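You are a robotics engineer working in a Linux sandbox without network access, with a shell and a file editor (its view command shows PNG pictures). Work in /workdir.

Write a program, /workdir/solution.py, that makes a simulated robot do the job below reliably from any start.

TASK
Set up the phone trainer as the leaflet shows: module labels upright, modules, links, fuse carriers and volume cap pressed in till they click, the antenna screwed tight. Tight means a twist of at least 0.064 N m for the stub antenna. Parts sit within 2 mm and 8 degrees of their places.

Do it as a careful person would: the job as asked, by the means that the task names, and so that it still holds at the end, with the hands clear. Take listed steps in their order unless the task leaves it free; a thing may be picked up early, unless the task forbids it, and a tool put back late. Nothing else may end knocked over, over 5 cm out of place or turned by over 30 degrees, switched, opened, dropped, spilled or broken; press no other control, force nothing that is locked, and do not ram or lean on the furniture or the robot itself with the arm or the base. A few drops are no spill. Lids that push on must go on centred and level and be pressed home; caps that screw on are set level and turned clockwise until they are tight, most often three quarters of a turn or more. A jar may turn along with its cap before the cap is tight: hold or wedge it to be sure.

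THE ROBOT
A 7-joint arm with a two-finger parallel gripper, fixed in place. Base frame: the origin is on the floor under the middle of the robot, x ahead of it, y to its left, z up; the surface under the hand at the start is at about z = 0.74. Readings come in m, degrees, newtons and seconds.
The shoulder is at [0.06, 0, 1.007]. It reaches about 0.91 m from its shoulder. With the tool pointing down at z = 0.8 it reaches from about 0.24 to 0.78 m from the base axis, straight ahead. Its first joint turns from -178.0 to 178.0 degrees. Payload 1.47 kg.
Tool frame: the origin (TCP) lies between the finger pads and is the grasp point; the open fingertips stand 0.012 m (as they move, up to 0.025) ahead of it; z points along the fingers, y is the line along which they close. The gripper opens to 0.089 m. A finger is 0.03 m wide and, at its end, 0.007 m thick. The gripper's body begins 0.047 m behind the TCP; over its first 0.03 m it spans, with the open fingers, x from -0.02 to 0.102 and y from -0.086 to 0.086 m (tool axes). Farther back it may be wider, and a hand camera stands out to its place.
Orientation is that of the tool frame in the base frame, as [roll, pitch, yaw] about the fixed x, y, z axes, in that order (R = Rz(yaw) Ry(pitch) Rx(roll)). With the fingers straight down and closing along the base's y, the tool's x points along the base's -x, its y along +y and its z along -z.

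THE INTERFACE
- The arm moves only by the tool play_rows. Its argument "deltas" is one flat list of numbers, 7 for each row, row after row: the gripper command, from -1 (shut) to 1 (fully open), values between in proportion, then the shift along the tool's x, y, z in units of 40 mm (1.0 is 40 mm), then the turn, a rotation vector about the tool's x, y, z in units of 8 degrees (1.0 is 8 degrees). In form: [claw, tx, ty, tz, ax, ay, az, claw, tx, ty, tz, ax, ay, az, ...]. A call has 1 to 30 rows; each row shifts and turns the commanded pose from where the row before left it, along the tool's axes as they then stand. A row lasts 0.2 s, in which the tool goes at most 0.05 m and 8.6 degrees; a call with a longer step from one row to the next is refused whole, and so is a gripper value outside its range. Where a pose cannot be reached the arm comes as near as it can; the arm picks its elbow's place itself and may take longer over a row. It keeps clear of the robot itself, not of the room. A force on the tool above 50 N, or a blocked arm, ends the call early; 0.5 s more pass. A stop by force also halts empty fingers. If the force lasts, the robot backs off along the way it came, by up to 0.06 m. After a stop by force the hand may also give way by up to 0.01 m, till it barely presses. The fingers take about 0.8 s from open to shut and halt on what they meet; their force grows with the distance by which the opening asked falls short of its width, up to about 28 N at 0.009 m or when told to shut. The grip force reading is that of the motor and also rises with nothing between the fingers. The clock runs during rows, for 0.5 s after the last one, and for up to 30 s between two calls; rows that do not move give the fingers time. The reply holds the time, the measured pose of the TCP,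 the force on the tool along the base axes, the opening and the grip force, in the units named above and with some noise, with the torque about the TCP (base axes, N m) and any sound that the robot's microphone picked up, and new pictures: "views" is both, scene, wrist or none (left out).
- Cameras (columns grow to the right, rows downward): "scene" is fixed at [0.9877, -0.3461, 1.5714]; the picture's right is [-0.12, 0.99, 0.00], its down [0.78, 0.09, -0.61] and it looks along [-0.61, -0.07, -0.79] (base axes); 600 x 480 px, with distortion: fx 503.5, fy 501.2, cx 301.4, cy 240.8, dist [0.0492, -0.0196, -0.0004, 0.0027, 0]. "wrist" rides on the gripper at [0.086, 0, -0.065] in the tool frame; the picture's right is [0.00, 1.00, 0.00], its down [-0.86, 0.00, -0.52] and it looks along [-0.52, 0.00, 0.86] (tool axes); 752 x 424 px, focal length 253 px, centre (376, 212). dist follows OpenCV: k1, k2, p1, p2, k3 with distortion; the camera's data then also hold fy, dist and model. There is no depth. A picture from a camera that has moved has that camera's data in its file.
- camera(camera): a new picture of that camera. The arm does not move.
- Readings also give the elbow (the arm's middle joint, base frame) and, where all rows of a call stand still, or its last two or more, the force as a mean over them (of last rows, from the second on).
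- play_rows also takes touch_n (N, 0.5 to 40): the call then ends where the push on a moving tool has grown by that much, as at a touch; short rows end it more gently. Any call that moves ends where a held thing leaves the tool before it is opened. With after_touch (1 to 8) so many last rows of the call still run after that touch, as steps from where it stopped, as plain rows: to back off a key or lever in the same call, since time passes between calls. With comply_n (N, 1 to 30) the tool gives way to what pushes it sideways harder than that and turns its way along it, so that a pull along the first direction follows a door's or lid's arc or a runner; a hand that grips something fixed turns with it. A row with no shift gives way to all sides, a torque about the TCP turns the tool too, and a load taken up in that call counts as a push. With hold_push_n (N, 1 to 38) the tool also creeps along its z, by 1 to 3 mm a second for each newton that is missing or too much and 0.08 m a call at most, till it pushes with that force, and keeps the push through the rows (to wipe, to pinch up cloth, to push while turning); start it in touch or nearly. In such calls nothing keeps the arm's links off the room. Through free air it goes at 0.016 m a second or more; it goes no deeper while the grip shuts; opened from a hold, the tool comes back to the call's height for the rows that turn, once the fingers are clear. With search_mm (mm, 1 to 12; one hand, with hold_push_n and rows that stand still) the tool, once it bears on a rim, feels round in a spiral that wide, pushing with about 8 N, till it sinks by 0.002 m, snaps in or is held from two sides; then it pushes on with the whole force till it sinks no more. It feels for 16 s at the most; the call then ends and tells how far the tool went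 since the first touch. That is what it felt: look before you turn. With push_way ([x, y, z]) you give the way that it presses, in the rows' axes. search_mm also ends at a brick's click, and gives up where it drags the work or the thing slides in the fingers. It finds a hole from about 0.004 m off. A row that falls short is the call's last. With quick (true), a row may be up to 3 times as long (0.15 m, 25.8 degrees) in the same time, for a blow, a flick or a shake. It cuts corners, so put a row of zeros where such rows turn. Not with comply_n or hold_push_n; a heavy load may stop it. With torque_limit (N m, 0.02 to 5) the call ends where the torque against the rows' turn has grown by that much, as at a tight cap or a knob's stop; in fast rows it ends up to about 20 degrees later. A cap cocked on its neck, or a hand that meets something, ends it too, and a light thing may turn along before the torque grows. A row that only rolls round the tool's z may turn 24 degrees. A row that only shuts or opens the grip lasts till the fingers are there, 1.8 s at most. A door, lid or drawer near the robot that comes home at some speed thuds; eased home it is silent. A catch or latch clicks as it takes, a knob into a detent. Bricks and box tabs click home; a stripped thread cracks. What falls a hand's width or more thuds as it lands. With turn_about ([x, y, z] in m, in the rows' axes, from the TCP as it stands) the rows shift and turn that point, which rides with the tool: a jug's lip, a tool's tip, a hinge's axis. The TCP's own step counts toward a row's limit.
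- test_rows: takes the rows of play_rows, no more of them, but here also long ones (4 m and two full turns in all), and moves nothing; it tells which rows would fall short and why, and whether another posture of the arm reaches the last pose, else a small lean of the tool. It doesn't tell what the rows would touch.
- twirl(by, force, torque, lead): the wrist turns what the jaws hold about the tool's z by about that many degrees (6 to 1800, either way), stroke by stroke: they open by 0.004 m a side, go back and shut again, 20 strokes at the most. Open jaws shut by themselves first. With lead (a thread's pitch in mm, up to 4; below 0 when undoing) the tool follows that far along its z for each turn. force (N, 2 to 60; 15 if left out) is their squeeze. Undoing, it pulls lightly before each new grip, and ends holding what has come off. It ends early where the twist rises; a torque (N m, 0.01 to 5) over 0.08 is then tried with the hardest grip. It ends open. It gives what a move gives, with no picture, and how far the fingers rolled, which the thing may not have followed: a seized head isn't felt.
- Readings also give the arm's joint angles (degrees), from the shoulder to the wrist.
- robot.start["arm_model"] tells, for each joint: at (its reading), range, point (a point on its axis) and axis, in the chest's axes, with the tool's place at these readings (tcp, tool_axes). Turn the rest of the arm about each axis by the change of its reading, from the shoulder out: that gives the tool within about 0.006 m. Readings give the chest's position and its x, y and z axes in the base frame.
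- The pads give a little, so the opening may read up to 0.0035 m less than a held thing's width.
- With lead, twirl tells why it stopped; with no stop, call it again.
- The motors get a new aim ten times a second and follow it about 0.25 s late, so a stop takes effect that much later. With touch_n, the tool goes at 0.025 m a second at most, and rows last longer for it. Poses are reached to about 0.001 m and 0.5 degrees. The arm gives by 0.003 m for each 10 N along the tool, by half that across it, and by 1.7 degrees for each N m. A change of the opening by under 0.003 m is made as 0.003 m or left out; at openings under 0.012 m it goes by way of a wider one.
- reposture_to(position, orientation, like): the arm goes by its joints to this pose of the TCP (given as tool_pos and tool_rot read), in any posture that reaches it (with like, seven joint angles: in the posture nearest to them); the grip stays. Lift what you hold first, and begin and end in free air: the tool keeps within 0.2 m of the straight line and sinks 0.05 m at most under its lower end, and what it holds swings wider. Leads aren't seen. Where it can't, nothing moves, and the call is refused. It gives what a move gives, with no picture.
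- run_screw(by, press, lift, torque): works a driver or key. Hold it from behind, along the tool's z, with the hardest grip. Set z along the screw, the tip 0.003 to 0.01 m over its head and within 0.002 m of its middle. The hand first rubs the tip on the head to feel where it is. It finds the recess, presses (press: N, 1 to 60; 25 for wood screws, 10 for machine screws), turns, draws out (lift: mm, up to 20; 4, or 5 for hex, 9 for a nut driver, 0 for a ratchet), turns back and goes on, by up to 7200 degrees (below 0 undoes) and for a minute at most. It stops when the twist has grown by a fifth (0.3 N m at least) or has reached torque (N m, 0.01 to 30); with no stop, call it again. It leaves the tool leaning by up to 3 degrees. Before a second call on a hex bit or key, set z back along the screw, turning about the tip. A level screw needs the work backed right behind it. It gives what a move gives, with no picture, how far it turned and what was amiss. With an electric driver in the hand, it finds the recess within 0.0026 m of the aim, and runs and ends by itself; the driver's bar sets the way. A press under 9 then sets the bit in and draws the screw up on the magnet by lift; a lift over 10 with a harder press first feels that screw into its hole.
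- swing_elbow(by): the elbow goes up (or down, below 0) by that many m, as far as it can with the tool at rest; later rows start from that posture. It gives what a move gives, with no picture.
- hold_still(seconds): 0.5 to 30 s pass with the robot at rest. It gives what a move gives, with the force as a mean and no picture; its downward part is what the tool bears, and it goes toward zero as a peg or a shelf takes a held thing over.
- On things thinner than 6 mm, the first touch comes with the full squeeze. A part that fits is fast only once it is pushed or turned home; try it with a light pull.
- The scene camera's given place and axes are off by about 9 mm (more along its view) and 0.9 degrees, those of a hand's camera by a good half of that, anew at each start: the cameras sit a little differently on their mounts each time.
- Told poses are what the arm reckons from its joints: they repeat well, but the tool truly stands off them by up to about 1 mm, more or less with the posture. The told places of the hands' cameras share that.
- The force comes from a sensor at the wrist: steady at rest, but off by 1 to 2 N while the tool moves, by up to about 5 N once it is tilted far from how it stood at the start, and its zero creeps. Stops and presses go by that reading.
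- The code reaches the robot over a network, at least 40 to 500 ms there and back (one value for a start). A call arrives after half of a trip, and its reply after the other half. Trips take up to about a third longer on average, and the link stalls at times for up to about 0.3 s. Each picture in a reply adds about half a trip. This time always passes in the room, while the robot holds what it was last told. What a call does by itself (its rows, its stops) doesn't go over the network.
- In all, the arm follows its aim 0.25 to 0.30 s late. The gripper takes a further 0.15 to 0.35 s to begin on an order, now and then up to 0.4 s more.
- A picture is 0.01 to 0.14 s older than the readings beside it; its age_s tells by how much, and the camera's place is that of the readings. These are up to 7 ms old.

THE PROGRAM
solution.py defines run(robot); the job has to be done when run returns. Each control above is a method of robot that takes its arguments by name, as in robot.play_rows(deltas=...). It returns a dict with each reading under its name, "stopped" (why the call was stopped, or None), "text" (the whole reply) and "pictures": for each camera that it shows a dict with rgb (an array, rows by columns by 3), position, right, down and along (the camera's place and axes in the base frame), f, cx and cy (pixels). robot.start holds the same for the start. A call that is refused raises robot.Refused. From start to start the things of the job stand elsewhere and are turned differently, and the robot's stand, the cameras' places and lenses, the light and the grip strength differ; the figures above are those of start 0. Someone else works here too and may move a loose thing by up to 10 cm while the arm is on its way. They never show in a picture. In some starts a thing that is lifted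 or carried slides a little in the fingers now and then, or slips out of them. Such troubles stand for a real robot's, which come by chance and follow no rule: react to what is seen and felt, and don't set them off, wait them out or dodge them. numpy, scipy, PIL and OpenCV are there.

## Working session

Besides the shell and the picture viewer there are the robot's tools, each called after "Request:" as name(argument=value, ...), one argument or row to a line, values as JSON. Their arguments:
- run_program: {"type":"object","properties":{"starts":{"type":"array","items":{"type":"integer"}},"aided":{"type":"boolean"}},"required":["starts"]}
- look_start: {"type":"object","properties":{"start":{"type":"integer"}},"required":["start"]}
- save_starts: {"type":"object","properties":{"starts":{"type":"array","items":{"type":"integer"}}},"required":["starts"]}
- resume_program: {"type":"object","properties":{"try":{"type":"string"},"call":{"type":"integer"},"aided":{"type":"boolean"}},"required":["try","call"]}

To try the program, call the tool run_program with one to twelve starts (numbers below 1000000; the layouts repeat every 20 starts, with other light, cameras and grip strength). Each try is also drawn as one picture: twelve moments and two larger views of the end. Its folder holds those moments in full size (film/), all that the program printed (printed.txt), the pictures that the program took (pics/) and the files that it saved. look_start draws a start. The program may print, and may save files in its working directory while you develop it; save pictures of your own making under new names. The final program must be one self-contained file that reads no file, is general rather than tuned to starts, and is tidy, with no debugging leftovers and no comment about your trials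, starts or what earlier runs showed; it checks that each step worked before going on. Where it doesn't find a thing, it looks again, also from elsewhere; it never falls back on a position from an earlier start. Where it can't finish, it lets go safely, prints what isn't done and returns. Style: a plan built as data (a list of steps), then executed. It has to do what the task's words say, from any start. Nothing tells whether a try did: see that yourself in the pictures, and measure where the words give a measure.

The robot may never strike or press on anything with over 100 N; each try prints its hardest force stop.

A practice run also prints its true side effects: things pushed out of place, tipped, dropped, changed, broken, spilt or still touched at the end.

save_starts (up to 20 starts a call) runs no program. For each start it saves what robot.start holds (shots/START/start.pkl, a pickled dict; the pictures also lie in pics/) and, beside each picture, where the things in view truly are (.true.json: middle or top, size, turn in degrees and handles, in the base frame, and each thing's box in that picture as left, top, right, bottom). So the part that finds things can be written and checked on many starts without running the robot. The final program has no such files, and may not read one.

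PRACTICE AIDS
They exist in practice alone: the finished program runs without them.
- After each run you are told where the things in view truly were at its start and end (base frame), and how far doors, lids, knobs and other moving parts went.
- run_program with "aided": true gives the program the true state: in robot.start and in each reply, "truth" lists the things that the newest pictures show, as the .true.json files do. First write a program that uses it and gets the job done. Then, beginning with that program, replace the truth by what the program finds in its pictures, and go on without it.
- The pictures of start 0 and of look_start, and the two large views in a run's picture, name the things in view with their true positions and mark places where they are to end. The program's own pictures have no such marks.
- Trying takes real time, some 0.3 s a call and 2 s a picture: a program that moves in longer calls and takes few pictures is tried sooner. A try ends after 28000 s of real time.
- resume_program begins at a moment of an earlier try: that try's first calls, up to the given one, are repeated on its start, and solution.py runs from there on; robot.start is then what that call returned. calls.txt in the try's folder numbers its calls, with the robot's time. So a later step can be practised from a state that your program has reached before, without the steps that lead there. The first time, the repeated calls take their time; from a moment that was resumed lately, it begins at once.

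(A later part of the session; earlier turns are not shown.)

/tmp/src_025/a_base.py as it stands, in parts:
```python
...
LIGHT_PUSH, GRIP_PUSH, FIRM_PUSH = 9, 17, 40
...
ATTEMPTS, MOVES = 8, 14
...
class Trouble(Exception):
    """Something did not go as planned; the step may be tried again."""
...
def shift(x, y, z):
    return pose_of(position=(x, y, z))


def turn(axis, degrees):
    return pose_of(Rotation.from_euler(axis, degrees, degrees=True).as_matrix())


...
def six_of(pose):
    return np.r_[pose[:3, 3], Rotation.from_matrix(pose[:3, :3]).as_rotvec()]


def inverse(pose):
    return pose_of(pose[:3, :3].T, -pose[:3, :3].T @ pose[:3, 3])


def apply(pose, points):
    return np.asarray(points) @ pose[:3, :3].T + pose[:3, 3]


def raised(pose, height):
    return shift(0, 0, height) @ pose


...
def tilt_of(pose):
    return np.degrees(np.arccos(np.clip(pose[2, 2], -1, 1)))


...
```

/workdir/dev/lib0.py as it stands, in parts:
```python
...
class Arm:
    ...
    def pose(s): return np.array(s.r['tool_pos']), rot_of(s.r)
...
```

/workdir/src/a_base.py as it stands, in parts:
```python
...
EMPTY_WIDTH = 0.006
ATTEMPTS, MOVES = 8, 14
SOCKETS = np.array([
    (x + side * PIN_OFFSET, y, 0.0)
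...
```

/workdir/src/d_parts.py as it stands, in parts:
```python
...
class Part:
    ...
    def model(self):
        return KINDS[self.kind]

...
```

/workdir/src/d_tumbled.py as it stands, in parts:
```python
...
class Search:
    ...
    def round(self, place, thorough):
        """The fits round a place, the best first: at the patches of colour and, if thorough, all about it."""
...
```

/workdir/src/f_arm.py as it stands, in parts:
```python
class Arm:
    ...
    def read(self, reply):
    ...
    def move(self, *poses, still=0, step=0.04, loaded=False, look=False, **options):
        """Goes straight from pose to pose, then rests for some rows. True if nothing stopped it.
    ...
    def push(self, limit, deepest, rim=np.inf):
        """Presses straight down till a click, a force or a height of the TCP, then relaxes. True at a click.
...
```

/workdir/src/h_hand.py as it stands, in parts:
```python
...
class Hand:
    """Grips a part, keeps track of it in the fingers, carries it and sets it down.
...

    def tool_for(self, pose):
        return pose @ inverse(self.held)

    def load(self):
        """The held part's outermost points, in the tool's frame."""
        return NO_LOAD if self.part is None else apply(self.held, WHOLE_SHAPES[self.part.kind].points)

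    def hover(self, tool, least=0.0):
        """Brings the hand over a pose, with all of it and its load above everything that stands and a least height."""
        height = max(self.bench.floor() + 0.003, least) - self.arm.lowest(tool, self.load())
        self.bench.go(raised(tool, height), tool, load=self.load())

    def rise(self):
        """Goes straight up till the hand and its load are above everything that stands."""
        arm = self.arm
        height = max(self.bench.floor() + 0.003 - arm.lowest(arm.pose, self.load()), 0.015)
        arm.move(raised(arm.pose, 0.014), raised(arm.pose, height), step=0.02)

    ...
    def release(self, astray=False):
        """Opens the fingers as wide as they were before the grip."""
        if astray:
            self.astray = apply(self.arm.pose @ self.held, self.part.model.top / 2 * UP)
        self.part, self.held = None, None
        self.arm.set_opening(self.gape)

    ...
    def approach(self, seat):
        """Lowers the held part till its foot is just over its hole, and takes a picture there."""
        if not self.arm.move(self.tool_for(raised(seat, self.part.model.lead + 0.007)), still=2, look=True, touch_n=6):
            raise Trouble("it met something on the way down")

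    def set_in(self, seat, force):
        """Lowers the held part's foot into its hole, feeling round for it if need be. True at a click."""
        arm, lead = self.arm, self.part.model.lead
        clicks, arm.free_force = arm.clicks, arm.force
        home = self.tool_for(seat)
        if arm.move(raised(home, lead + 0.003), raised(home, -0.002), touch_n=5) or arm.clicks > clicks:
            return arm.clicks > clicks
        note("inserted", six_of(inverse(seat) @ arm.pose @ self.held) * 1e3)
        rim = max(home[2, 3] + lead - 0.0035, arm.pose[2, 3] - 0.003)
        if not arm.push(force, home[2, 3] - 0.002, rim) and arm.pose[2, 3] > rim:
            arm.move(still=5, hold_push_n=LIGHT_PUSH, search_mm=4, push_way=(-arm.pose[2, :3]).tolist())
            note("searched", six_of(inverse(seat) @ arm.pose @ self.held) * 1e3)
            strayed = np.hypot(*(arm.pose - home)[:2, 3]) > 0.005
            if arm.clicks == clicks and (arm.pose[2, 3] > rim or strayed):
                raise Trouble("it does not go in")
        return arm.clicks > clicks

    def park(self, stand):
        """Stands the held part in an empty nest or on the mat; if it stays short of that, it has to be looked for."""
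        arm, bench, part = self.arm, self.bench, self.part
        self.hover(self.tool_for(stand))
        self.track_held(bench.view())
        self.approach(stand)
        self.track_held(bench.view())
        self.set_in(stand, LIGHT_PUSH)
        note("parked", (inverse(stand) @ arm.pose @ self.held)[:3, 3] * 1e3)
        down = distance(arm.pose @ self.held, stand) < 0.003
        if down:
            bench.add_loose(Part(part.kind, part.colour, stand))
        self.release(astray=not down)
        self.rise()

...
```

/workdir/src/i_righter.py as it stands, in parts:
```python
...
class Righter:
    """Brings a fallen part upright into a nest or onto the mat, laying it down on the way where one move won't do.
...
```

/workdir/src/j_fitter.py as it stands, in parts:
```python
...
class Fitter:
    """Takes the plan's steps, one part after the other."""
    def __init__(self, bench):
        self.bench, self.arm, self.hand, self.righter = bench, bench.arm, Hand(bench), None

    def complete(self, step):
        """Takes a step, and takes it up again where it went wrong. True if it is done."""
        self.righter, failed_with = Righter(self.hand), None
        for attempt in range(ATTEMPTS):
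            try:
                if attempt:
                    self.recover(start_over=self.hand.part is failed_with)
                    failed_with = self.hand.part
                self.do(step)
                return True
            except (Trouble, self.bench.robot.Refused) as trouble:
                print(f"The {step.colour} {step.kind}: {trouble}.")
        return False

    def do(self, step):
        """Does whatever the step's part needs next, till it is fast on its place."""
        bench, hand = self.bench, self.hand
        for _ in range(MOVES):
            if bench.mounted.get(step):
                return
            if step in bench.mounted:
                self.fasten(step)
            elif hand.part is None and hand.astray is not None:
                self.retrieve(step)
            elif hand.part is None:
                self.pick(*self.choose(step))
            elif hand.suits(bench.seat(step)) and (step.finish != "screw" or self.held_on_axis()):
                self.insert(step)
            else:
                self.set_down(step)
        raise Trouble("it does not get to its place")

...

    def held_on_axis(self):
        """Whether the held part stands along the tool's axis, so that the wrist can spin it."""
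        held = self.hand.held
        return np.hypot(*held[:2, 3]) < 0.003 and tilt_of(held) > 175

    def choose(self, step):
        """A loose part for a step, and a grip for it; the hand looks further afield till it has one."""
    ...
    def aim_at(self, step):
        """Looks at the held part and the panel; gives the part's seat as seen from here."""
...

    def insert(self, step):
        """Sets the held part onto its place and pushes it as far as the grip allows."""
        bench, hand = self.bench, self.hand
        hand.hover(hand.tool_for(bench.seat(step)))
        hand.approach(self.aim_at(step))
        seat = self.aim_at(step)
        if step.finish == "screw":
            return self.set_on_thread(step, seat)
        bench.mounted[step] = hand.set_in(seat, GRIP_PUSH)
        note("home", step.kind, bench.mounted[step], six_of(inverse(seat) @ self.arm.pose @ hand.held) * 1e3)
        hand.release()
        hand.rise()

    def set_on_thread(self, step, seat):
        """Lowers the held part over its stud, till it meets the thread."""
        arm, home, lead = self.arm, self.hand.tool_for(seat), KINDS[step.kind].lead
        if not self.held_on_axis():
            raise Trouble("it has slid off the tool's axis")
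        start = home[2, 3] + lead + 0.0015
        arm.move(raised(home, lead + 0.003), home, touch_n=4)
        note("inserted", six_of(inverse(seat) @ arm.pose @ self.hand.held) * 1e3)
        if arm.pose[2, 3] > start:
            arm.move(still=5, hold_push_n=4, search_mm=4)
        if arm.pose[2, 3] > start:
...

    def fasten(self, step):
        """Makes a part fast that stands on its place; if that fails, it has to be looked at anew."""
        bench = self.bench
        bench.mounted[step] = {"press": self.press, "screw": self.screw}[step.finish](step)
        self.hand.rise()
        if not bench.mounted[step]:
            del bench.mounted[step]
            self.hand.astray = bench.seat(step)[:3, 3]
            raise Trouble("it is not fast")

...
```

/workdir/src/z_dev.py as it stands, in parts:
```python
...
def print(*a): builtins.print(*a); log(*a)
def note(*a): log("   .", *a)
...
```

```bash
cd /workdir && cat > dev/t61.py <<'E'
import pickle,sys,glob,numpy as np
from scipy.spatial.transform import Rotation as R
np.set_printoptions(suppress=True,precision=2,linewidth=200)
B=np.array([[.7071,.7071,0],[-.7071,.7071,0],[0,0,1]])
def P(r): return R.from_euler('xyz',r['tool_rot'],degrees=True),np.array(r['tool_pos'])
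for f in sys.argv[1:]:
    L=pickle.load(open('runs/%s/log.pkl'%f,'rb'))
    for i,(n,k,r,_) in enumerate(L):
        if k.get('touch_n')==5:
            q,p=P(L[i-1][2]); rows=np.reshape(k['deltas'],(-1,7)); p0=p.copy()
            for w in rows:
                p=p+q.apply(w[1:4]*.04); q=q*R.from_rotvec(np.radians(w[4:]*8))
            q1,p1=P(r)
            print(i+1,len(rows),'cmd',B@(p-p0)*1e3,'err',B@(p1-p)*1e3,'rot',B@(q1*q.inv()).as_rotvec()*1e3,'F',B@np.array(r['force'])-B@np.array(L[i-1][2]['force']))
E
python dev/t61.py 035_start69 035_start66
```

```text
27 2 cmd [ -0.31   0.05 -20.13] err [-0.53 -0.48 12.13] rot [ 3.12 -0.18  3.08] F [0.28 0.42 1.5 ]
57 2 cmd [ -0.05  -0.14 -19.91] err [-0.52 -0.   10.31] rot [-7.07  0.56  6.99] F [0.14 0.85 0.2 ]
89 2 cmd [  0.02  -0.56 -18.81] err [-0.24  0.63  9.61] rot [-4.83 -2.42 -2.7 ] F [1.06 0.35 0.2 ]
110 2 cmd [  0.29  -0.1  -19.64] err [-0.5   0.73 12.24] rot [ 0.69  1.55 -0.6 ] F [0.   0.57 0.9 ]
140 2 cmd [  0.53  -0.45 -19.73] err [-0.46 -0.33 12.13] rot [ 2.12  1.52 -0.19] F [0.28 0.   1.  ]
169 2 cmd [  0.17   0.25 -20.1 ] err [-0.24 -0.32 11.8 ] rot [ 2.5  -1.14  2.16] F [0.14 0.42 2.3 ]
199 2 cmd [ -0.68   0.04 -19.96] err [-0.02 -0.18  7.86] rot [0.27 0.34 0.78] F [-0.35 -2.19 -3.8 ]
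217 2 cmd [  0.6  -0.  -20.6] err [-0.17  0.57 11.7 ] rot [ 6.65  1.56 -0.75] F [-0.42  0.42  1.5 ]
230 2 cmd [ -0.17  -0.2  -20.33] err [-0.19  0.12 11.73] rot [-0.39  1.37 -0.53] F [-0.42  0.85  1.3 ]
266 2 cmd [  0.03   0.31 -19.72] err [ 0.47 -0.38 12.22] rot [2.85 3.54 2.18] F [-0.14  0.14  1.5 ]
298 2 cmd [  0.02   0.06 -19.87] err [-0.38 -0.27  2.97] rot [-2.02 -0.25  3.34] F [-0.57  0.    0.7 ]
327 2 cmd [ -0.24  -0.23 -20.06] err [-0.96 -0.41  3.46] rot [ 0.96  3.67 -0.09] F [-0.21 -0.07  0.7 ]
355 2 cmd [ -0.13  -0.49 -20.22] err [-0.64 -0.01 12.32] rot [-3.1  -2.81 -1.39] F [-0.21  0.07  0.7 ]
374 2 cmd [  0.01   0.01 -20.36] err [-0.64 -0.5   3.16] rot [ 2.06 -5.82  0.57] F [-0.57  0.14  0.8 ]
404 2 cmd [ -0.12   0.36 -20.5 ] err [-0.45 -0.36  3.5 ] rot [ 4.17 -1.65 -2.62] F [-0.49 -1.06  1.3 ]
434 2 cmd [ -0.03  -0.27 -20.15] err [ 0.1  -0.37  3.45] rot [-5.93  1.2   0.69] F [-0.07  0.21  0.6 ]
451 2 cmd [ -0.13   0.11 -20.72] err [-0.16  0.17  3.32] rot [ 0.93  1.45 -6.7 ] F [-0.14 -0.14  0.6 ]
469 2 cmd [ -0.62  -0.64 -19.63] err [-0.58  0.14 11.13] rot [0.28 2.36 0.01] F [ 0.14  0.14 -0.1 ]
502 2 cmd [  0.17  -0.58 -20.25] err [-0.74  0.15 12.25] rot [ 0.19 -1.16  0.96] F [-0.42  0.57  0.8 ]
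534 2 cmd [  0.36  -0.34 -20.51] err [-0.85  0.13 12.51] rot [-1.7  -0.96  1.03] F [ 0.21 -0.07  0.  ]
566 2 cmd [ -0.09  -0.11 -18.51] err [-0.26 -0.66  3.51] rot [-1.35  0.32 -5.75] F [0.   0.28 0.7 ]
32 2 cmd [  0.41  -0.08 -19.33] err [ 0.01 -0.06 12.63] rot [ 4.55  5.3  -0.68] F [0.14 0.71 0.9 ]
62 2 cmd [ -0.02  -0.16 -19.74] err [-0.76 -0.48  9.04] rot [ 5.41 -1.77  0.43] F [-0.57 -1.27 -2.2 ]
94 2 cmd [  0.33   0.39 -18.38] err [-0.4   0.1   0.18] rot [ 0.97 -1.92  2.22] F [0.57 0.42 0.  ]
109 2 cmd [  0.41  -0.41 -20.17] err [-0.49 -1.22  9.47] rot [-2.81 -1.37  4.51] F [-0.49 -2.05 -3.9 ]
139 2 cmd [ -0.2   -0.33 -20.01] err [ 0.13 -0.31 12.41] rot [0.69 1.38 3.38] F [0.   0.42 1.4 ]
168 2 cmd [ -1.01   0.26 -20.02] err [ 0.02 -0.54  8.32] rot [ 1.31 -0.91  0.3 ] F [-0.78 -1.2  -3.8 ]
201 2 cmd [  0.22  -0.39 -20.53] err [ 0.49  0.11 12.03] rot [-3.14 -0.21  0.46] F [ 0.21 -0.07  0.6 ]
233 2 cmd [  0.4    0.3  -20.93] err [-0.19 -0.8  13.13] rot [ 4.29 -6.37 -0.28] F [0.28 0.71 0.1 ]
269 2 cmd [  0.45  -0.49 -18.55] err [-0.09  0.14 10.95] rot [-5.82  6.69 -6.67] F [-0.    0.71  0.6 ]
302 2 cmd [  0.33  -0.14 -19.9 ] err [-0.19 -0.    3.5 ] rot [-3.5  -0.09  2.94] F [-0.57  0.14  0.8 ]
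330 2 cmd [ -0.35   0.3  -19.68] err [ 0.35  0.55 11.78] rot [-0.14  0.11  0.75] F [-0.21  0.21  0.  ]
359 2 cmd [  0.48   0.33 -20.56] err [ 0.22 -0.19  3.46] rot [3.36 3.21 1.15] F [-0.14 -0.57  0.9 ]
387 2 cmd [ -0.05  -0.61 -19.73] err [-0.02 -0.02 11.13] rot [2.12 3.67 1.53] F [ 0.49 -0.07  0.  ]
421 2 cmd [  0.2   -0.03 -20.21] err [ 0.08 -0.39 12.41] rot [-1.42  0.9   7.11] F [ 0.07  0.35 -0.2 ]
452 2 cmd [ -0.12  -0.19 -20.48] err [-0.66  0.12  3.28] rot [-5.26  1.09  0.13] F [ 0.07 -0.07  0.9 ]
480 2 cmd [ -0.11  -0.07 -20.72] err [-0.66 -0.14  4.02] rot [ 3.4  -5.23  2.97] F [-0.42  0.14  0.5 ]
498 2 cmd [  0.38  -0.38 -20.13] err [-0.45  0.17  3.93] rot [ 0.28 -2.53 -1.16] F [-0.57  0.14  0.6 ]
515 2 cmd [  0.03  -0.43 -20.39] err [-0.6   0.43 11.59] rot [-0.25 -0.28 -2.14] F [-0.14 -0.    1.7 ]
549 2 cmd [  0.4    0.22 -20.36] err [-0.33  0.27 12.36] rot [-4.98 -0.96  1.33] F [0.42 0.28 1.2 ]
579 2 cmd [  0.21   0.2  -19.22] err [ 0.28 -0.27  3.02] rot [-0.43 -2.46  1.19] F [-0.14  0.57  0.5 ]
```

```bash
cd /workdir && for f in runs/02[5-7]_* runs/035_*; do [ -f $f/notes.txt ] && awk -v f=$(basename $f) '/=====/{on=($0~/fuse/); if(on) printf "\n%s: ",f} on&&/inserted|searched|home/{gsub(/[\[\]]/," "); if($2=="home") printf "home %s %s; ",$5,$8; else printf "%s %s %s %s; ",substr($2,1,3),$3,$4,$5} on&&/^The/{printf "X; "}' $f/notes.txt; done | awk 'NF' | tail -50
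```

```text
025_start11: ins -0.68 -0.43 9.28; home True 0.18; 
025_start11: X; X; ins 0.38 -0.11 10.72; sea 1.77 2.5 -0.92; ins 0.06 -0.01 5.85; home True 0.06; 
035_start66: ins -0.59 0.42 9.59; home False 5.11; 
035_start66: ins -0.3 0.12 10.36; home False 6.36; 
035_start69: ins -0.71 0.17 10.25; sea -0.94 1.07 5.91; home False 5.91; 
035_start69: ins -0.83 0.08 10.51; home False 4.31; 
```

```bash
cd /workdir && awk '/^#53[3-9] /,0' runs/035_start69/notes.txt | head -26 | sed 's/J \[[^]]*\]//' | cut -c1-200; echo; awk '/^#51[5-9] /,0' runs/035_start66/notes.txt | head -27 | sed 's/J \[[^]]*\]//' | cut -c1-200; grep -n "KINDS = " -A22 src/b_shapes.py
```

```text
#533 play t1108 [ 24.9 -63.9  49.8] F [-0.4 -0.4  0.6] w 0.0121  touch_n wrist
   . held [-0.02 -0.03 -0.92] 0.79 or [ 0.57 -0.05 -0.43  0.21 -4.08 -0.13] 0.79 0.0121
   . panel [ 0.38 -0.3   0.11  0.1   0.93  0.2 ] 0.96 1
#534 play t1110 [ 24.4 -64.1  41.8] F [-0.2 -0.5  0.8] w 0.0121  touch_n TOUCH
   . inserted [-0.83  0.08 10.51 -1.7  -0.96  1.03]
#535 play t1112 [ 24.5 -63.7  41.6] F [-1.   0.2  4.4] w 0.0121 
#536 play t1113 [ 24.3 -63.5  41.4] F [-1.3 -0.2  7.3] w 0.0121 
#537 play t1115 [ 24.3 -63.4  39.2] F [-1.5 -1.7  7.8] w 0.0121 
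#538 play t1116 [ 24.  -63.4  37.7] F [-1.4 -0.6 10. ] w 0.0121 
#539 play t1118 [ 24.  -63.5  37.1] F [-1.2  0.9 12.9] w 0.0121 
#540 play t1119 [ 24.  -63.4  36.6] F [-0.3 -0.9 14.3] w 0.0121 
#541 play t1121 [ 24.1 -63.   36. ] F [-0.3 -0.8 17.5] w 0.0121 
#542 play t1122 [ 24.2 -63.1  35.5] F [-1.   0.7 20.4] w 0.0121 
#543 play t1124 [ 24.1 -63.7  35.6] F [-1.9 -3.5  0. ] w 0.0121 
   . home fuse carrier False [-1.22  0.45  4.31 -3.39  2.55  2.77]
#544 play t1126 [ 24.7 -63.1  35.5] F [-0.8 -1.4  0.3] w 0.026 
#545 play t1128 [ 24.9 -63.4  64. ] F [-0.1 -0.2  0.8] w 0.026 
#546 play t1129 [ 23.2 -64.2  76.5] F [-0.6 -0.4  0.4] w 0.026 
#547 play t1131 [ 25.4 -64.3  64.7] F [-0.4 -0.5  0.6] w 0.0 
#548 play t1133 [ 24.3 -65.2  50.4] F [-0.6 -0.5  1.3] w 0.0  touch_n TOUCH
#549 play t1134 [ 24.3 -64.9  50.4] F [-0.4 -0.6  4.3] w 0.0 
#550 play t1136 [ 24.3 -64.8  50.4] F [-0.4 -1.1  7.4] w 0.0 
#551 play t1137 [ 24.3 -64.6  50.4] F [-0.4 -0.8 10.5] w 0.0 
#552 play t1139 [ 24.4 -64.6  50.4] F [-0.1 -0.3 13.8] w 0.0 
#553 play t1140 [ 24.4 -64.6  50.3] F [ 0.  -0.3 17.4] w 0.0 
#554 play t1142 [ 24.5 -63.8  50. ] F [-0.1 -1.  20.1] w 0.0 

#515 play t977 [-124.4  -76.8   43.7] F [-0.6  0.4  1.8] w 0.012  touch_n TOUCH
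   . inserted [-0.59  0.42  9.59 -0.25 -0.28 -2.14]
#516 play t978 [-124.2  -76.9   43.3] F [-1.4  1.2  4. ] w 0.012 
#517 play t980 [-124.1  -76.4   42.6] F [-0.5  0.5  6.5] w 0.012 
#518 play t982 [-124.   -76.2   42.1] F [-1.3 -1.   8.6] w 0.012 
#519 play t983 [-123.9  -76.4   41.5] F [-0.9  0.  11. ] w 0.012 
#520 play t985 [-123.8  -76.    39.5] F [-0.8 -0.5 12.2] w 0.012 
#521 play t986 [-123.8  -76.    39.5] F [-0.2  1.5 15.9] w 0.012 
#522 play t988 [-123.7  -75.8   39.1] F [-0.2 -0.2 18.1] w 0.012 
#523 play t989 [-124.   -76.6   39.2] F [-2.2 -2.   0.8] w 0.012 
   . home fuse carrier False [-0.22  0.53  5.11 -3.64  3.2  -3.  ]
#524 play t991 [-122.9  -75.5   39.2] F [-0.9 -0.4  0.2] w 0.026 
#525 play t993 [-123.2  -76.1   66.1] F [-0.1  0.4 -0.2] w 0.026 
#526 repo t994 [-128.7  -77.5   76.6] F [-0.4  0.2  0.2] w 0.026 
#527 play t996 [-128.6  -77.2   64.9] F [-0.3  0.3 -0.1] w 0.0 
#528 play t998 [-128.8  -77.7   51.5] F [-0.2  0.1  0.7] w 0.0  touch_n TOUCH
#529 play t1000 [-128.8  -77.6   51.5] F [-0.  -0.2  3.8] w 0.0 
#530 play t1001 [-128.6  -77.3   51.5] F [-0.7 -0.5  6.7] w 0.0 
#531 play t1002 [-128.5  -76.9   51.4] F [-0.6 -0.9  9.4] w 0.0 
#532 play t1004 [-128.6  -77.1   51.3] F [-0.2 -0.2 12.7] w 0.0 
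#533 play t1006 [-128.3  -76.4   51.1] F [-0.8 -0.7 15.6] w 0.0 
#534 play t1007 [-128.3  -76.7   50.8] F [-0.6 -0.3 18.6] w 0.0 
#535 play t1009 [-128.3  -76.6   50.5] F [-0.3 -0.3 20.7] w 0.0 
#536 play t1010 [-128.1  -76.3   50.1] F [-0.9 -0.4 23.4] w 0.0 
#537 play t1012 [-128.   -76.1   49.7] F [-0.7 -0.6 26. ] w 0.0 
#538 play t1013 [-128.1  -75.7   45.7] F [-1.4 -2.9 24.9] w 0.0  heard: snap
#539 play t1015 [-128.1  -75.2   46. ] F [-1.3 -0.2  2.4] w 0.0 
118:KINDS = {
119-    "module": Kind(
120-        Shape([prism(0.036, 0.036, 0.003, 0.023)], [(outline(0.016, 0.013, 0.0002, 0.023, y=0.006), 0.001, -1)]),
121-        0.023, PIN_LENGTH, PIN_LENGTH, 0.0, (0.036, 0.036), 0.019, 360, (33, 90),
122-        sides(0.036, 0.036, 0) + sides(0.016, 0.013, -1, y=0.006)),
123-    "link": Kind(
124-        Shape([PLUG], [(outline(0.019, 0.0022, 0.0002, 0.021), 0.0007, 1)]),
125-        0.021, PIN_LENGTH, PIN_LENGTH, 0.0, (0.027, 0.012), 0.016, 180, (90,),
126-        sides(0.027, 0.012, 0) + sides(0.022, 0.003, 1)[::2]),
127-    "fuse carrier": Kind(
128-        Shape([PLUG]), 0.021, PIN_LENGTH, PIN_LENGTH, 0.0, (0.027, 0.012), 0.016, 180, (90,), sides(0.027, 0.012, 0)),
129-    "volume cap": Kind(
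130-        Shape([(circle(0.011, 0.0), circle(0.0106, 0.0133))], [(circle(0.0083, 0.0135), 0.0003, 1)]),
131-        0.0137, 0.0, 0.01, 0.001, (0.022, 0.022), 0.010, 0, (91.5,), octagon(0.0083, 1) + octagon(0.011, 0)),
132-    "antenna": Kind(
133-        Shape([(circle(0.0081, 0.0), circle(0.0078, 0.0098)), (circle(0.007, 0.0098), circle(0.0042, 0.0505))]),
134-        0.0505, 0.0, 0.0044, 0.0026, (0.0115, 0.0115), 0.0205, 0, (94.5,), None),
135-}
136-
137-PINS = [(circle(0.0016, -PIN_LENGTH, x), circle(0.0021, 0.0, x)) for x in (-PIN_OFFSET, PIN_OFFSET)]
138-WHOLE_SHAPES = {kind: Shape(model.shape.solids, model.shape.marks, PINS if model.foot else ())
139-                for kind, model in KINDS.items()}
140-PANEL = Shape([], [(outline(*PANEL_FACE, 0.001, 0.0, spacing=0.005), 0.0, 1)])
```

```bash
cd /workdir && ls runs/*/notes.txt | wc -l; for f in runs/*; do [ -f $f/notes.txt ] && awk -v f=$(basename $f) '/=====/{on=($0~/fuse/); if(on) printf "\n%s: ",f} on&&/inserted|searched|home/{gsub(/[\[\]]/," "); if($2=="home") printf "home %s %s; ",$5,$8; else printf "%s %s %s %s; ",substr($2,1,3),$3,$4,$5} on&&/^The/{printf "X; "}' $f/notes.txt; done | awk 'NF' | tail -60 | cut -c1-150
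```

```text
57
012_start1: ins -0.05 0.96 10.52; home False 5.02; 
012_start1: ins -0.85 0.11 9.79; home False 4.69; 
012_start2: ins -0.99 -0.5 8.; home False 4.2; 
012_start2: ins -0. -0.03 10.17; home False 4.87; 
013_start0: 
013_start4: ins -1.02 -0.03 9.97; home False 4.58; 
013_start4: 
014_start6: ins -1.1 -0.67 6.32; home False 3.24; 
014_start6: ins -0.95 0.26 8.95; home False 3.35; 
015_start11: ins -0.18 -0.27 5.88; home False 3.48; 
015_start11: ins -0.09 -0.27 10.71; home True 0.41; 
015_start5: ins -0.74 0.58 6.33; home False 4.04; 
015_start5: ins 0.31 0.11 6.2; home False 4.39; 
015_start7: ins -0.96 -0.42 9.24; home False 4.54; 
015_start7: ins -0.03 -0.28 9.93; sea -0.37 0.84 8.63; ins -0.86 0.26 9.85; sea -0.25 -0.32 5.66; home False 5.66; 
015_start8: ins -0.58 -0.17 10.39; home False 4.99; 
015_start8: ins -0.47 -0.19 9.05; home False 4.75; 
015_start9: ins 0.11 -0.77 10.32; home False 4.92; 
015_start9: ins -0.71 0.08 5.61; home True -0.19; 
016_start12: ins -1.25 0.2 9.42; sea -1.19 1.31 5.85; home False 5.85; 
016_start12: ins -0.36 0.1 9.68; home False 4.49; 
016_start13: ins -0.35 -0.3 9.92; home False 4.92; 
016_start13: ins -0.13 -0.17 10.24; sea -0.2 0.34 6.; home False 6.; 
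016_start14: ins -1.56 -0.03 9.2; home False 4.21; 
016_start14: ins -0.68 0.53 10.14; home False 4.65; 
016_start15: ins -0.85 -0.94 9.39; home False 4.6; 
016_start15: ins -0.23 -0.03 6.11; home True 0.41; 
016_start16: ins -0.52 0.12 9.85; home False 4.36; 
016_start16: ins -0.4 0.27 9.44; home False 4.24; 
016_start17: ins -0.63 -0.09 10.04; home False 3.55; 
016_start17: ins -0.39 -0.28 10.07; home False 4.38; 
016_start18: ins -1.54 -0.48 9.78; home False 4.78; 
016_start18: ins -0.66 0.01 9.37; home False 4.27; 
016_start19: ins -1.14 0.45 10.24; sea -1.05 0.04 5.74; home False 5.74; 
016_start19: ins -0.35 0.3 9.06; home False 4.56; 
020_start12: ins 0.83 0.27 10.91; sea 0.99 -0.02 6.63; home False 6.63; 
020_start12: ins -0.05 -0.39 11.02; home False 4.12; 
021_start12: ins -0.99 -0.35 6.51; home True 0.22; 
021_start12: X; X; X; X; X; X; X; X; 
021_start14: X; X; X; X; X; X; X; X; 
021_start14: ins -0.32 0.26 10.14; home False 4.84; 
023_start7: X; ins 0.56 0.42 11.17; sea -0.2 1.54 0.84; X; X; X; X; X; X; ins 0.33 0.25 10.78; X; 
024_start10: ins -0.51 -0.62 9.44; sea -0.89 0.54 4.46; home False 4.46; 
024_start10: ins -0.08 -0.68 10.7; home False 4.2; 
024_start15: ins -0.27 -0.34 9.85; home False 4.05; 
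024_start15: ins 0.02 -0.05 6.06; home True 0.46; 
024_start3: X; X; X; X; X; X; ins -0.79 1.03 6.06; ins -0.61 0.62 7.17; home False 3.97; 
024_start3: X; ins -0.84 -0.25 6.4; X; X; ins 0.62 0.02 10.46; sea 0.79 -1.97 -0.83; ins -0.09 -0.43 11.34; home False 5.34; 
025_start11: ins -0.68 -0.43 9.28; home True 0.18; 
025_start11: X; X; ins 0.38 -0.11 10.72; sea 1.77 2.5 -0.92; ins 0.06 -0.01 5.85; home True 0.06; 
035_start66: ins -0.59 0.42 9.59; home False 5.11; 
035_start66: ins -0.3 0.12 10.36; home False 6.36; 
035_start69: ins -0.71 0.17 10.25; sea -0.94 1.07 5.91; home False 5.91; 
035_start69: ins -0.83 0.08 10.51; home False 4.31; 
```

```bash
cd /workdir && cat > dev/t62.py <<'E'
import glob,re,numpy as np
np.set_printoptions(suppress=True,precision=2,linewidth=200)
D={}
for f in sorted(glob.glob('runs/*/notes.txt')):
    if int(f[5:8])<14: continue
    kind=None; L=open(f).read().split('\n'); seen=[]
    for l in L:
        if '=====' in l: kind=re.search(r"'([a-z ]+)'",l).group(1); seen=[]
        m=re.search(r'\. (inserted|searched) \[(.*)\]',l)
        if m: seen.append((m.group(1),np.array(m.group(2).split(),float)))
        if '. home' in l and seen:
            s=seen[-1][0]=='searched'; v=seen[-2 if s else -1][1]; D.setdefault(kind,[]).append((*v[:3],s)); seen=[]
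for k,v in D.items():
    v=np.array(v); clean=v[:,2]<7.6 if k!='volume cap' else v[:,2]<5
    print(k,len(v),'mean',v[:,:2].mean(0),'sd',v[:,:2].std(0),'clean',clean.mean().round(2),'search',v[:,3].mean().round(2))
    for a in (0,1):
        edges=[-9,-.75,-.45,-.15,.15,.45,9]
        print('   ','xy'[a],*('[%s,%s) n%d c%.2f s%.2f |'%(lo,hi,m.sum(),clean[m].mean(),v[m,3].mean()) for lo,hi in zip(edges,edges[1:]) for m in [(v[:,a]>=lo)&(v[:,a]<hi)] if m.sum()))
E
python dev/t62.py
```

```text
module 240 mean [-0.18 -0.24] sd [0.36 0.42] clean 0.2 search 0.3
    x [-9,-0.75) n11 c0.18 s0.27 | [-0.75,-0.45) n44 c0.30 s0.32 | [-0.45,-0.15) n79 c0.19 s0.29 | [-0.15,0.15) n63 c0.17 s0.29 | [0.15,0.45) n33 c0.15 s0.24 | [0.45,9) n10 c0.10 s0.50 |
    y [-9,-0.75) n17 c0.29 s0.24 | [-0.75,-0.45) n53 c0.13 s0.38 | [-0.45,-0.15) n73 c0.23 s0.32 | [-0.15,0.15) n59 c0.24 s0.22 | [0.15,0.45) n28 c0.14 s0.29 | [0.45,9) n10 c0.00 s0.30 |
link 202 mean [-0.31 -0.27] sd [0.41 0.3 ] clean 0.71 search 0.04
    x [-9,-0.75) n19 c0.74 s0.00 | [-0.75,-0.45) n57 c0.77 s0.00 | [-0.45,-0.15) n58 c0.78 s0.00 | [-0.15,0.15) n46 c0.67 s0.04 | [0.15,0.45) n14 c0.57 s0.14 | [0.45,9) n8 c0.12 s0.50 |
    y [-9,-0.75) n6 c0.50 s0.33 | [-0.75,-0.45) n44 c0.77 s0.02 | [-0.45,-0.15) n81 c0.75 s0.02 | [-0.15,0.15) n47 c0.64 s0.06 | [0.15,0.45) n23 c0.65 s0.00 | [0.45,9) n1 c0.00 s0.00 |
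fuse carrier 44 mean [-0.51 -0.07] sd [0.46 0.37] clean 0.23 search 0.16
    x [-9,-0.75) n11 c0.18 s0.27 | [-0.75,-0.45) n13 c0.23 s0.15 | [-0.45,-0.15) n10 c0.20 s0.00 | [-0.15,0.15) n8 c0.25 s0.12 | [0.15,0.45) n1 c1.00 s0.00 | [0.45,9) n1 c0.00 s1.00 |
    y [-9,-0.75) n2 c0.00 s0.00 | [-0.75,-0.45) n4 c0.25 s0.25 | [-0.45,-0.15) n13 c0.15 s0.08 | [-0.15,0.15) n12 c0.42 s0.00 | [0.15,0.45) n9 c0.00 s0.44 | [0.45,9) n4 c0.50 s0.25 |
volume cap 20 mean [ 0.07 -0.08] sd [0.31 0.26] clean 0.65 search 0.0
    x [-0.45,-0.15) n6 c1.00 s0.00 | [-0.15,0.15) n6 c0.50 s0.00 | [0.15,0.45) n5 c0.60 s0.00 | [0.45,9) n3 c0.33 s0.00 |
    y [-0.75,-0.45) n2 c0.50 s0.00 | [-0.45,-0.15) n6 c0.50 s0.00 | [-0.15,0.15) n8 c0.88 s0.00 | [0.15,0.45) n4 c0.50 s0.00 |
None 16 mean [-0.2  -0.25] sd [0.35 0.3 ] clean 0.19 search 0.12
    x [-0.75,-0.45) n3 c0.33 s0.00 | [-0.45,-0.15) n6 c0.17 s0.33 | [-0.15,0.15) n5 c0.20 s0.00 | [0.15,0.45) n1 c0.00 s0.00 | [0.45,9) n1 c0.00 s0.00 |
    y [-0.75,-0.45) n5 c0.40 s0.00 | [-0.45,-0.15) n4 c0.25 s0.00 | [-0.15,0.15) n6 c0.00 s0.33 | [0.45,9) n1 c0.00 s0.00 |
```

```bash
cd /workdir && rm -rf /tmp/src_034 && cp -r src /tmp/src_034 && python - <<'E'
import re
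def sub(f,a,b):
    s=open(f).read(); assert s.count(a)==1,(f,a); open(f,'w').write(s.replace(a,b))
sub('src/a_base.py','ATTEMPTS, MOVES = 8, 14\n','ATTEMPTS, MOVES = 8, 16\nNUDGES = [(0.0, 0.0), (-0.0007, 0.0), (0.0003, 0.0006), (0.0003, -0.0006)]\n')
sub('src/h_hand.py','''feeling round for it if need be. True at a click."""''','''feeling round for it if need be. True if it goes in."""''')
sub('src/h_hand.py','''touch_n=5) or arm.clicks > clicks:
            return arm.clicks > clicks
''','''touch_n=5) or arm.clicks > clicks:
            return True
''')
sub('src/h_hand.py','''        if not arm.push(force, home[2, 3] - 0.002, rim) and arm.pose[2, 3] > rim:
            arm.move(still=5, hold_push_n=LIGHT_PUSH, search_mm=4, push_way=(-arm.pose[2, :3]).tolist())
            note("searched", six_of(inverse(seat) @ arm.pose @ self.held) * 1e3)
            strayed = np.hypot(*(arm.pose - home)[:2, 3]) > 0.005
            if arm.clicks == clicks and (arm.pose[2, 3] > rim or strayed):
                raise Trouble("it does not go in")
        return arm.clicks > clicks
''','''        if arm.push(force, home[2, 3] - 0.002, rim) or arm.pose[2, 3] <= rim:
            return True
        arm.move(still=5, hold_push_n=LIGHT_PUSH, search_mm=4, push_way=(-arm.pose[2, :3]).tolist())
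        note("searched", six_of(inverse(seat) @ arm.pose @ self.held) * 1e3)
        strayed = np.hypot(*(arm.pose - home)[:2, 3]) > 0.005
        return arm.clicks > clicks or arm.pose[2, 3] <= rim and not strayed

    def set_on_thread(self, seat):
        """Lowers the held part over its stud, feeling round for it if need be. True if it gets down to the thread."""
        arm, home, lead = self.arm, self.tool_for(seat), self.part.model.lead
        if not self.holds_on_axis():
            raise Trouble("it has slid off the tool's axis")
        start = home[2, 3] + lead + 0.0015
        arm.move(raised(home, lead + 0.003), home, touch_n=4)
        note("inserted", six_of(inverse(seat) @ arm.pose @ self.held) * 1e3)
        if arm.pose[2, 3] > start:
            arm.move(still=5, hold_push_n=4, search_mm=4)
        return arm.pose[2, 3] <= start
''')
sub('src/h_hand.py','''        self.set_in(stand, LIGHT_PUSH)
''','''        if not self.set_in(stand, LIGHT_PUSH):
            raise Trouble("it does not go into the nest")
''')
sub('src/h_hand.py','''    def tool_for(self, pose):
''','''    def holds_on_axis(self):
        """Whether the held part stands along the tool's axis, so that the wrist can spin it."""
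        return np.hypot(*self.held[:2, 3]) < 0.003 and tilt_of(self.held) > 175

    def tool_for(self, pose):
''')
sub('src/j_fitter.py','''    def held_on_axis(self):
        """Whether the held part stands along the tool's axis, so that the wrist can spin it."""
        held = self.hand.held
        return np.hypot(*held[:2, 3]) < 0.003 and tilt_of(held) > 175

''','')
sub('src/j_fitter.py','or self.held_on_axis()):','or hand.holds_on_axis()):')
s=open('src/j_fitter.py').read()
a=s.index('    def insert(self, step):'); b=s.index('    def fasten(self, step):')
s=s[:a]+'''    def insert(self, step):
        """Sets the held part onto its place; one that is to be pressed in goes as far as the grip can push it."""
        bench, hand, clicks = self.bench, self.hand, self.arm.clicks
        hand.hover(hand.tool_for(bench.seat(step)))
        hand.approach(self.aim_at(step))
        seat = self.aim_at(step) @ shift(*NUDGES[self.misses], 0)
        if not (hand.set_on_thread(seat) if step.finish == "screw" else hand.set_in(seat, GRIP_PUSH)):
            return self.back_off(step)
        bench.mounted[step] = step.finish == "press" and self.arm.clicks > clicks
        note("home", step.kind, bench.mounted[step], six_of(inverse(seat) @ self.arm.pose @ hand.held) * 1e3)
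        if step.finish == "press":
            hand.release()
            hand.rise()

    def back_off(self, step):
        """Lifts a part that has missed its place; the next try aims a little to another side."""
        self.misses = (self.misses + 1) % len(NUDGES)
        if not self.misses:
            raise Trouble("it keeps missing its place")
        print(f"The {step.colour} {step.kind}: it has missed its place.")
        self.hand.rise()

'''+s[b:]
open('src/j_fitter.py','w').write(s)
sub('src/j_fitter.py','''        self.bench, self.arm, self.hand, self.righter = bench, bench.arm, Hand(bench), None
''','''        self.bench, self.arm, self.hand = bench, bench.arm, Hand(bench)
        self.righter, self.misses = None, 0
''')
sub('src/j_fitter.py','self.righter, failed_with = Righter(self.hand), None','self.righter, self.misses, failed_with = Righter(self.hand), 0, None')
E
grep -n "set_in\|held_on_axis\|set_on_thread" src/*.py
cat >> src/z_dev.py <<'E'
BIAS = True
if BIAS:
    aim_plain, BRNG = Fitter.aim_at, np.random.default_rng(5); BS = {}
    def aim_biased(s, step):
        if step not in BS: a = BRNG.uniform(0, 6.3); BS[step] = shift(.001 * np.cos(a), .001 * np.sin(a), 0) @ turn('z', BRNG.normal(0, 2)); note('bias', six_of(BS[step]) * 1e3)
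        return aim_plain(s, step) @ BS[step]
    Fitter.aim_at = aim_biased
E
./build.sh
```

```text
src/h_hand.py:102:    def set_in(self, seat, force):
src/h_hand.py:118:    def set_on_thread(self, seat):
src/h_hand.py:137:        if not self.set_in(stand, LIGHT_PUSH):
src/j_fitter.py:186:        if not (hand.set_on_thread(seat) if step.finish == "screw" else hand.set_in(seat, GRIP_PUSH)):
2003 solution.py
```

Request:
run_program(
  starts=[69,61],
)

```text
start 69: the program ran to its end; ended at 1361 s after 607 calls; force stops 2, the hardest at 50 N; side effects: none; picture: runs/036_start69/film.png
truly, at the start (base frame, m): phone trainer panel middle [0.414, -0.484, 0.764], turned 45.0 degrees; orange charger module middle [0.214, -0.67, 0.762], turned 45.0 degrees; green battery module middle [0.067, -0.704, 0.762], turned 45.0 degrees; red power module middle [0.226, -0.771, 0.762], turned 45.0 degrees; blue processor module middle [0.158, -0.613, 0.762], turned 45.0 degrees; teal display module middle [0.169, -0.715, 0.762], turned 45.0 degrees; yellow audio module middle [0.271, -0.726, 0.762], turned 45.0 degrees; purple memory module middle [0.112, -0.658, 0.762], turned 45.0 degrees; white radio module middle [0.124, -0.76, 0.762], turned 45.0 degrees; black bridging link middle [0.486, -0.25, 0.761], turned 45.0 degrees; black bridging link middle [0.571, -0.165, 0.761], turned 45.0 degrees; black bridging link middle [0.572, -0.251, 0.761], turned 45.0 degrees; black bridging link middle [0.614, -0.209, 0.761], turned 45.0 degrees; black bridging link middle [0.573, -0.337, 0.761], turned 45.0 degrees; black bridging link middle [0.66, -0.339, 0.761], turned 45.0 degrees; red bridging link middle [0.528, -0.207, 0.761], turned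 45.0 degrees
truly, at the end (base frame, m): phone trainer panel middle [0.413, -0.484, 0.764], turned 45.0 degrees; orange charger module middle [0.28, -0.529, 0.781], turned 45.0 degrees; green battery module middle [0.339, -0.47, 0.781], turned 45.0 degrees; red power module middle [0.399, -0.41, 0.78], turned 45.0 degrees; blue processor module middle [0.458, -0.351, 0.78], turned 45.0 degrees; teal display module middle [0.324, -0.573, 0.781], turned 45.0 degrees; yellow audio module middle [0.384, -0.513, 0.781], turned 45.0 degrees; purple memory module middle [0.443, -0.454, 0.781], turned 45.0 degrees; white radio module middle [0.502, -0.395, 0.781], turned 45.0 degrees; black bridging link middle [0.369, -0.44, 0.78], turned 45.0 degrees; black bridging link middle [0.472, -0.424, 0.78], turned 45.0 degrees; black bridging link middle [0.428, -0.381, 0.78], turned 45.0 degrees; black bridging link middle [0.413, -0.484, 0.78], turned 45.0 degrees; black bridging link middle [0.31, -0.5, 0.78], turned 45.0 degrees; black bridging link middle [0.354, -0.543, 0.78], turned 44.0 degrees; red bridging link middle [0.511, -0.477, 0.78], turned 45.0 degrees
The teal module: it has missed its place.
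The grey fuse carrier: it has missed its place.

start 61: the program ran to its end; ended at 1229 s after 641 calls; force stops 1, the hardest at 50 N; side effects: none; picture: runs/036_start61/film.png
truly, at the start (base frame, m): phone trainer panel middle [0.414, -0.484, 0.764], turned 45.0 degrees; orange charger module middle [0.214, -0.67, 0.762], turned 45.0 degrees; green battery module middle [0.067, -0.704, 0.762], turned 45.0 degrees; red power module middle [0.226, -0.771, 0.762], turned 45.0 degrees; blue processor module middle [0.158, -0.613, 0.762], turned 45.0 degrees; teal display module middle [0.169, -0.715, 0.762], turned 45.0 degrees; yellow audio module middle [0.271, -0.726, 0.762], turned 45.0 degrees; purple memory module middle [0.112, -0.658, 0.762], turned 45.0 degrees; white radio module middle [0.124, -0.76, 0.762], turned 45.0 degrees; black bridging link middle [0.486, -0.25, 0.761], turned 45.0 degrees; black bridging link middle [0.571, -0.165, 0.761], turned 45.0 degrees; black bridging link middle [0.572, -0.251, 0.761], turned 45.0 degrees; black bridging link middle [0.614, -0.209, 0.761], turned 45.0 degrees; black bridging link middle [0.573, -0.337, 0.761], turned 45.0 degrees; black bridging link middle [0.66, -0.339, 0.761], turned 45.0 degrees; red bridging link middle [0.528, -0.207, 0.761], turned 45.0 degrees
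truly, at the end (base frame, m): phone trainer panel middle [0.414, -0.484, 0.764], turned 45.0 degrees; orange charger module middle [0.281, -0.529, 0.78], turned 45.0 degrees; green battery module middle [0.34, -0.47, 0.781], turned 45.0 degrees; red power module middle [0.4, -0.411, 0.781], turned 45.0 degrees; blue processor module middle [0.459, -0.351, 0.781], turned 45.0 degrees; teal display module middle [0.325, -0.573, 0.781], turned 45.0 degrees; yellow audio module middle [0.384, -0.514, 0.781], turned 45.0 degrees; purple memory module middle [0.444, -0.455, 0.781], turned 45.0 degrees; white radio module middle [0.503, -0.395, 0.781], turned 45.0 degrees; black bridging link middle [0.37, -0.441, 0.78], turned 44.0 degrees; black bridging link middle [0.473, -0.425, 0.78], turned 44.0 degrees; black bridging link middle [0.429, -0.381, 0.78], turned 45.0 degrees; black bridging link middle [0.414, -0.484, 0.78], turned 45.0 degrees; black bridging link middle [0.311, -0.5, 0.78], turned 45.0 degrees; black bridging link middle [0.354, -0.544, 0.78], turned 45.0 degrees; red bridging link middle [0.511, -0.477, 0.78], turned 45.0 degrees
The teal module: it has missed its place.
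The teal module: it has missed its place.
The teal module: it has missed its place.
```

```bash
cd /workdir && cp /tmp/solution_034.py solution.py; for s in 69 61; do grep -E "=====|bias|inserted|searched|home|pressed|^The|twist" runs/036_start$s/notes.txt | tr -d '[]' | awk '/=====/{printf "\n%s %s: ",$5,$6; next} $2=="bias"{printf "b(%s %s %s) ",$3,$4,$8; next} $2=="inserted"{printf "i%s ",$5; next} $2=="searched"{printf "s(%s %s %s) ",$3,$4,$5; next} $2=="home"{printf "h ";next} $2=="pressed"{printf "p%s ",$3;next} $2=="twist"{printf "t%s ",$5;next} {printf "X "}'; done; echo; grep -B6 -A3 "force on the tool\|above 50\|stops so far" runs/036_start69/notes.txt | sed 's/J \[[^]]*\]//' | cut -c1-250 | head -40
```

```text
'module', 'orange',: b(0.35 -0.94 -46.23) i11.71 s(-0.67 -1.32 6.71) h pTrue 
'module', 'green',: b(-0.99 -0.1 14.68) i9.39 h 
'module', 'red',: b(0.94 0.33 3.83) i8.55 h pTrue 
'module', 'blue',: b(-0.84 0.54 -27.39) i10.81 s(1.38 -1. 6.01) h pTrue 
'module', 'teal',: b(0.95 0.3 57.06) i10.46 s(-1.4 -0.19 8.83) X i10.58 s(-1.07 -0.88 5.84) h pTrue 
'module', 'yellow',: b(-0.57 -0.82 -43.05) i11.01 s(0.43 0.93 2.07) h pTrue 
'module', 'purple',: b(-0.92 0.39 55.85) i9.83 s(0.69 0.36 5.66) h pTrue 
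'module', 'white',: b(0.81 -0.59 -60.46) i10.34 s(-1.53 0.55 4.62) h pTrue 
'link', 'black',: b(-0.78 0.62 -40.6) i1.25 h pTrue 
'link', 'black',: b(-0.43 -0.9 -17.03) i11.39 s(-0.1 0.99 1.52) h pTrue 
'link', 'black',: b(-0.94 -0.35 19.32) i9.24 h pTrue 
'link', 'black',: b(0.74 -0.68 -20.58) i1.43 h pTrue 
'link', 'black',: b(-0.42 -0.91 28.97) i10.51 s(-0.38 1.29 0.82) h pTrue 
'link', 'black',: b(0.14 0.99 -8.96) i0.68 h 
'link', 'red',: b(0.71 -0.71 -6.04) i10.91 s(-1.51 1.07 1.32) h pTrue 
'link', 'red',: b(-0.25 -0.97 0.72) i8.73 h pTrue 
'fuse carrier',: b(-1. -0.03 -10.62) i10.32 s(0.06 1.73 5.47) X i10.22 h pTrue 
'fuse carrier',: b(0.29 0.96 -13.83) i10.49 s(-0.53 -0.31 4.91) h pTrue 
'volume cap',: b(0.36 -0.93 -47.31) i9.62 s(-0.29 1.07 1.03) h pTrue 
'antenna', 'black',: b(0.59 0.81 -38.72) i8.47 h X t0.1 
'module', 'orange',: b(0.35 -0.94 -46.23) i11.13 s(-0.45 0.22 5.54) h pTrue 
'module', 'green',: b(-0.99 -0.1 14.68) i6.69 h pTrue 
'module', 'red',: i8.58 b(0.94 0.33 3.83) i12.33 s(-0.63 -0.8 5.68) h pTrue 
'module', 'blue',: b(-0.84 0.54 -27.39) i11.23 s(0.73 -1.91 5.42) h pTrue 
'module', 'teal',: b(0.95 0.3 57.06) i10.67 s(-1.07 -0.17 10.2) X i10.57 s(7.48 2.74 11.61) X i10.42 s(8.76 1.79 11.43) X i10.32 s(-1.48 0.84 5.32) h pTrue 
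'module', 'yellow',: b(-0.57 -0.82 -43.05) i11.27 s(0.31 0.61 5.88) h pTrue 
'module', 'purple',: b(-0.92 0.39 55.85) i10.71 s(0.81 -0.51 6.02) h pTrue 
'module', 'white',: b(0.81 -0.59 -60.46) i10.62 s(-1.23 0.05 4.93) h pTrue 
'link', 'black',: b(-0.78 0.62 -40.6) i9.4 s(0.06 -0.68 1.21) h pTrue 
'link', 'black',: b(-0.43 -0.9 -17.03) i9.21 h 
'link', 'black',: b(-0.94 -0.35 19.32) i9.99 h pTrue 
'link', 'black',: b(0.74 -0.68 -20.58) i10. h pTrue 
'link', 'black',: b(-0.42 -0.91 28.97) i1.64 h pTrue 
'link', 'black',: b(0.14 0.99 -8.96) i1.61 h pTrue 
'link', 'red',: b(0.71 -0.71 -6.04) i9.94 h pTrue 
'link', 'red',: b(-0.25 -0.97 0.72) i9.62 h 
'fuse carrier',: b(-1. -0.03 -10.62) i9.54 h pTrue 
'fuse carrier',: b(0.29 0.96 -13.83) i8.92 s(-4.99 0.37 3.2) h pTrue 
'volume cap',: b(0.36 -0.93 -47.31) i8.36 h pTrue 
'antenna', 'black',: b(0.59 0.81 -38.72) i3.98 h X t0.14 
#41 play t101 [-126.4   63.4   53.8] F [ 0.7  2.7 11.7] w 0.0 
#42 play t102 [-126.3   63.9   53.3] F [ 1.1  1.9 14.5] w 0.0 
#43 play t104 [-126.    64.2   52.8] F [ 0.5  1.4 17.9] w 0.0 
#44 play t106 [-125.9   64.3   52.6] F [ 0.8  1.5 21.6] w 0.0 
#45 play t107 [-125.9   64.6   52.2] F [ 1.2  1.8 24.4] w 0.0 
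#46 play t109 [-125.7   64.9   51.8] F [ 0.9  0.9 27.5] w 0.0 
#47 play t110 [-125.3   65.2   48.7] F [ 0.4 -3.4 29. ] w 0.0  heard: snap stopped in row 3: the force on the tool passed its limit at 50 N (the readings are from after the stop); the commanded pose is now the measured one
#48 play t112 [-125.4   64.1   48.7] F [ 0.  -0.5  1.9] w 0.0 
   . pressed True [-2.25 -1.4  -0.21]
#49 play t113 [-125.8   64.7   63.9] F [ 0.6 -0.1  0.3] w 0.0 
--
#256 play t592 [126.1   0.1  53.6] F [0.2 0.2 8.4] w 0.0 
#257 play t593 [126.1   0.2  53.5] F [ 0.9  0.7 12. ] w 0.0 
#258 play t595 [125.9   0.5  53.3] F [ 0.9  1.3 15.2] w 0.0 
#259 play t596 [126.5   1.1  53. ] F [-0.  -0.5 17. ] w 0.0 
#260 play t598 [126.3   1.1  52.5] F [ 0.4  0.7 21. ] w 0.0 
#261 play t599 [126.    1.1  52. ] F [ 0.4  0.2 24.3] w 0.0 
#262 play t601 [126.    1.4  48.9] F [ 0.6 -0.7 29.5] w 0.0  heard: snap stopped in row 3: the force on the tool passed its limit at 50 N (the readings are from after the stop); the commanded pose is now the measured one
#263 play t602 [126.1   1.3  48.8] F [-0.1 -0.2  0.8] w 0.0 
   . pressed True [-1.39 -0.21 -0.31]
#264 play t604 [126.1   0.6  64.7] F [-0.2 -0.2  0.2] w 0.0 
```

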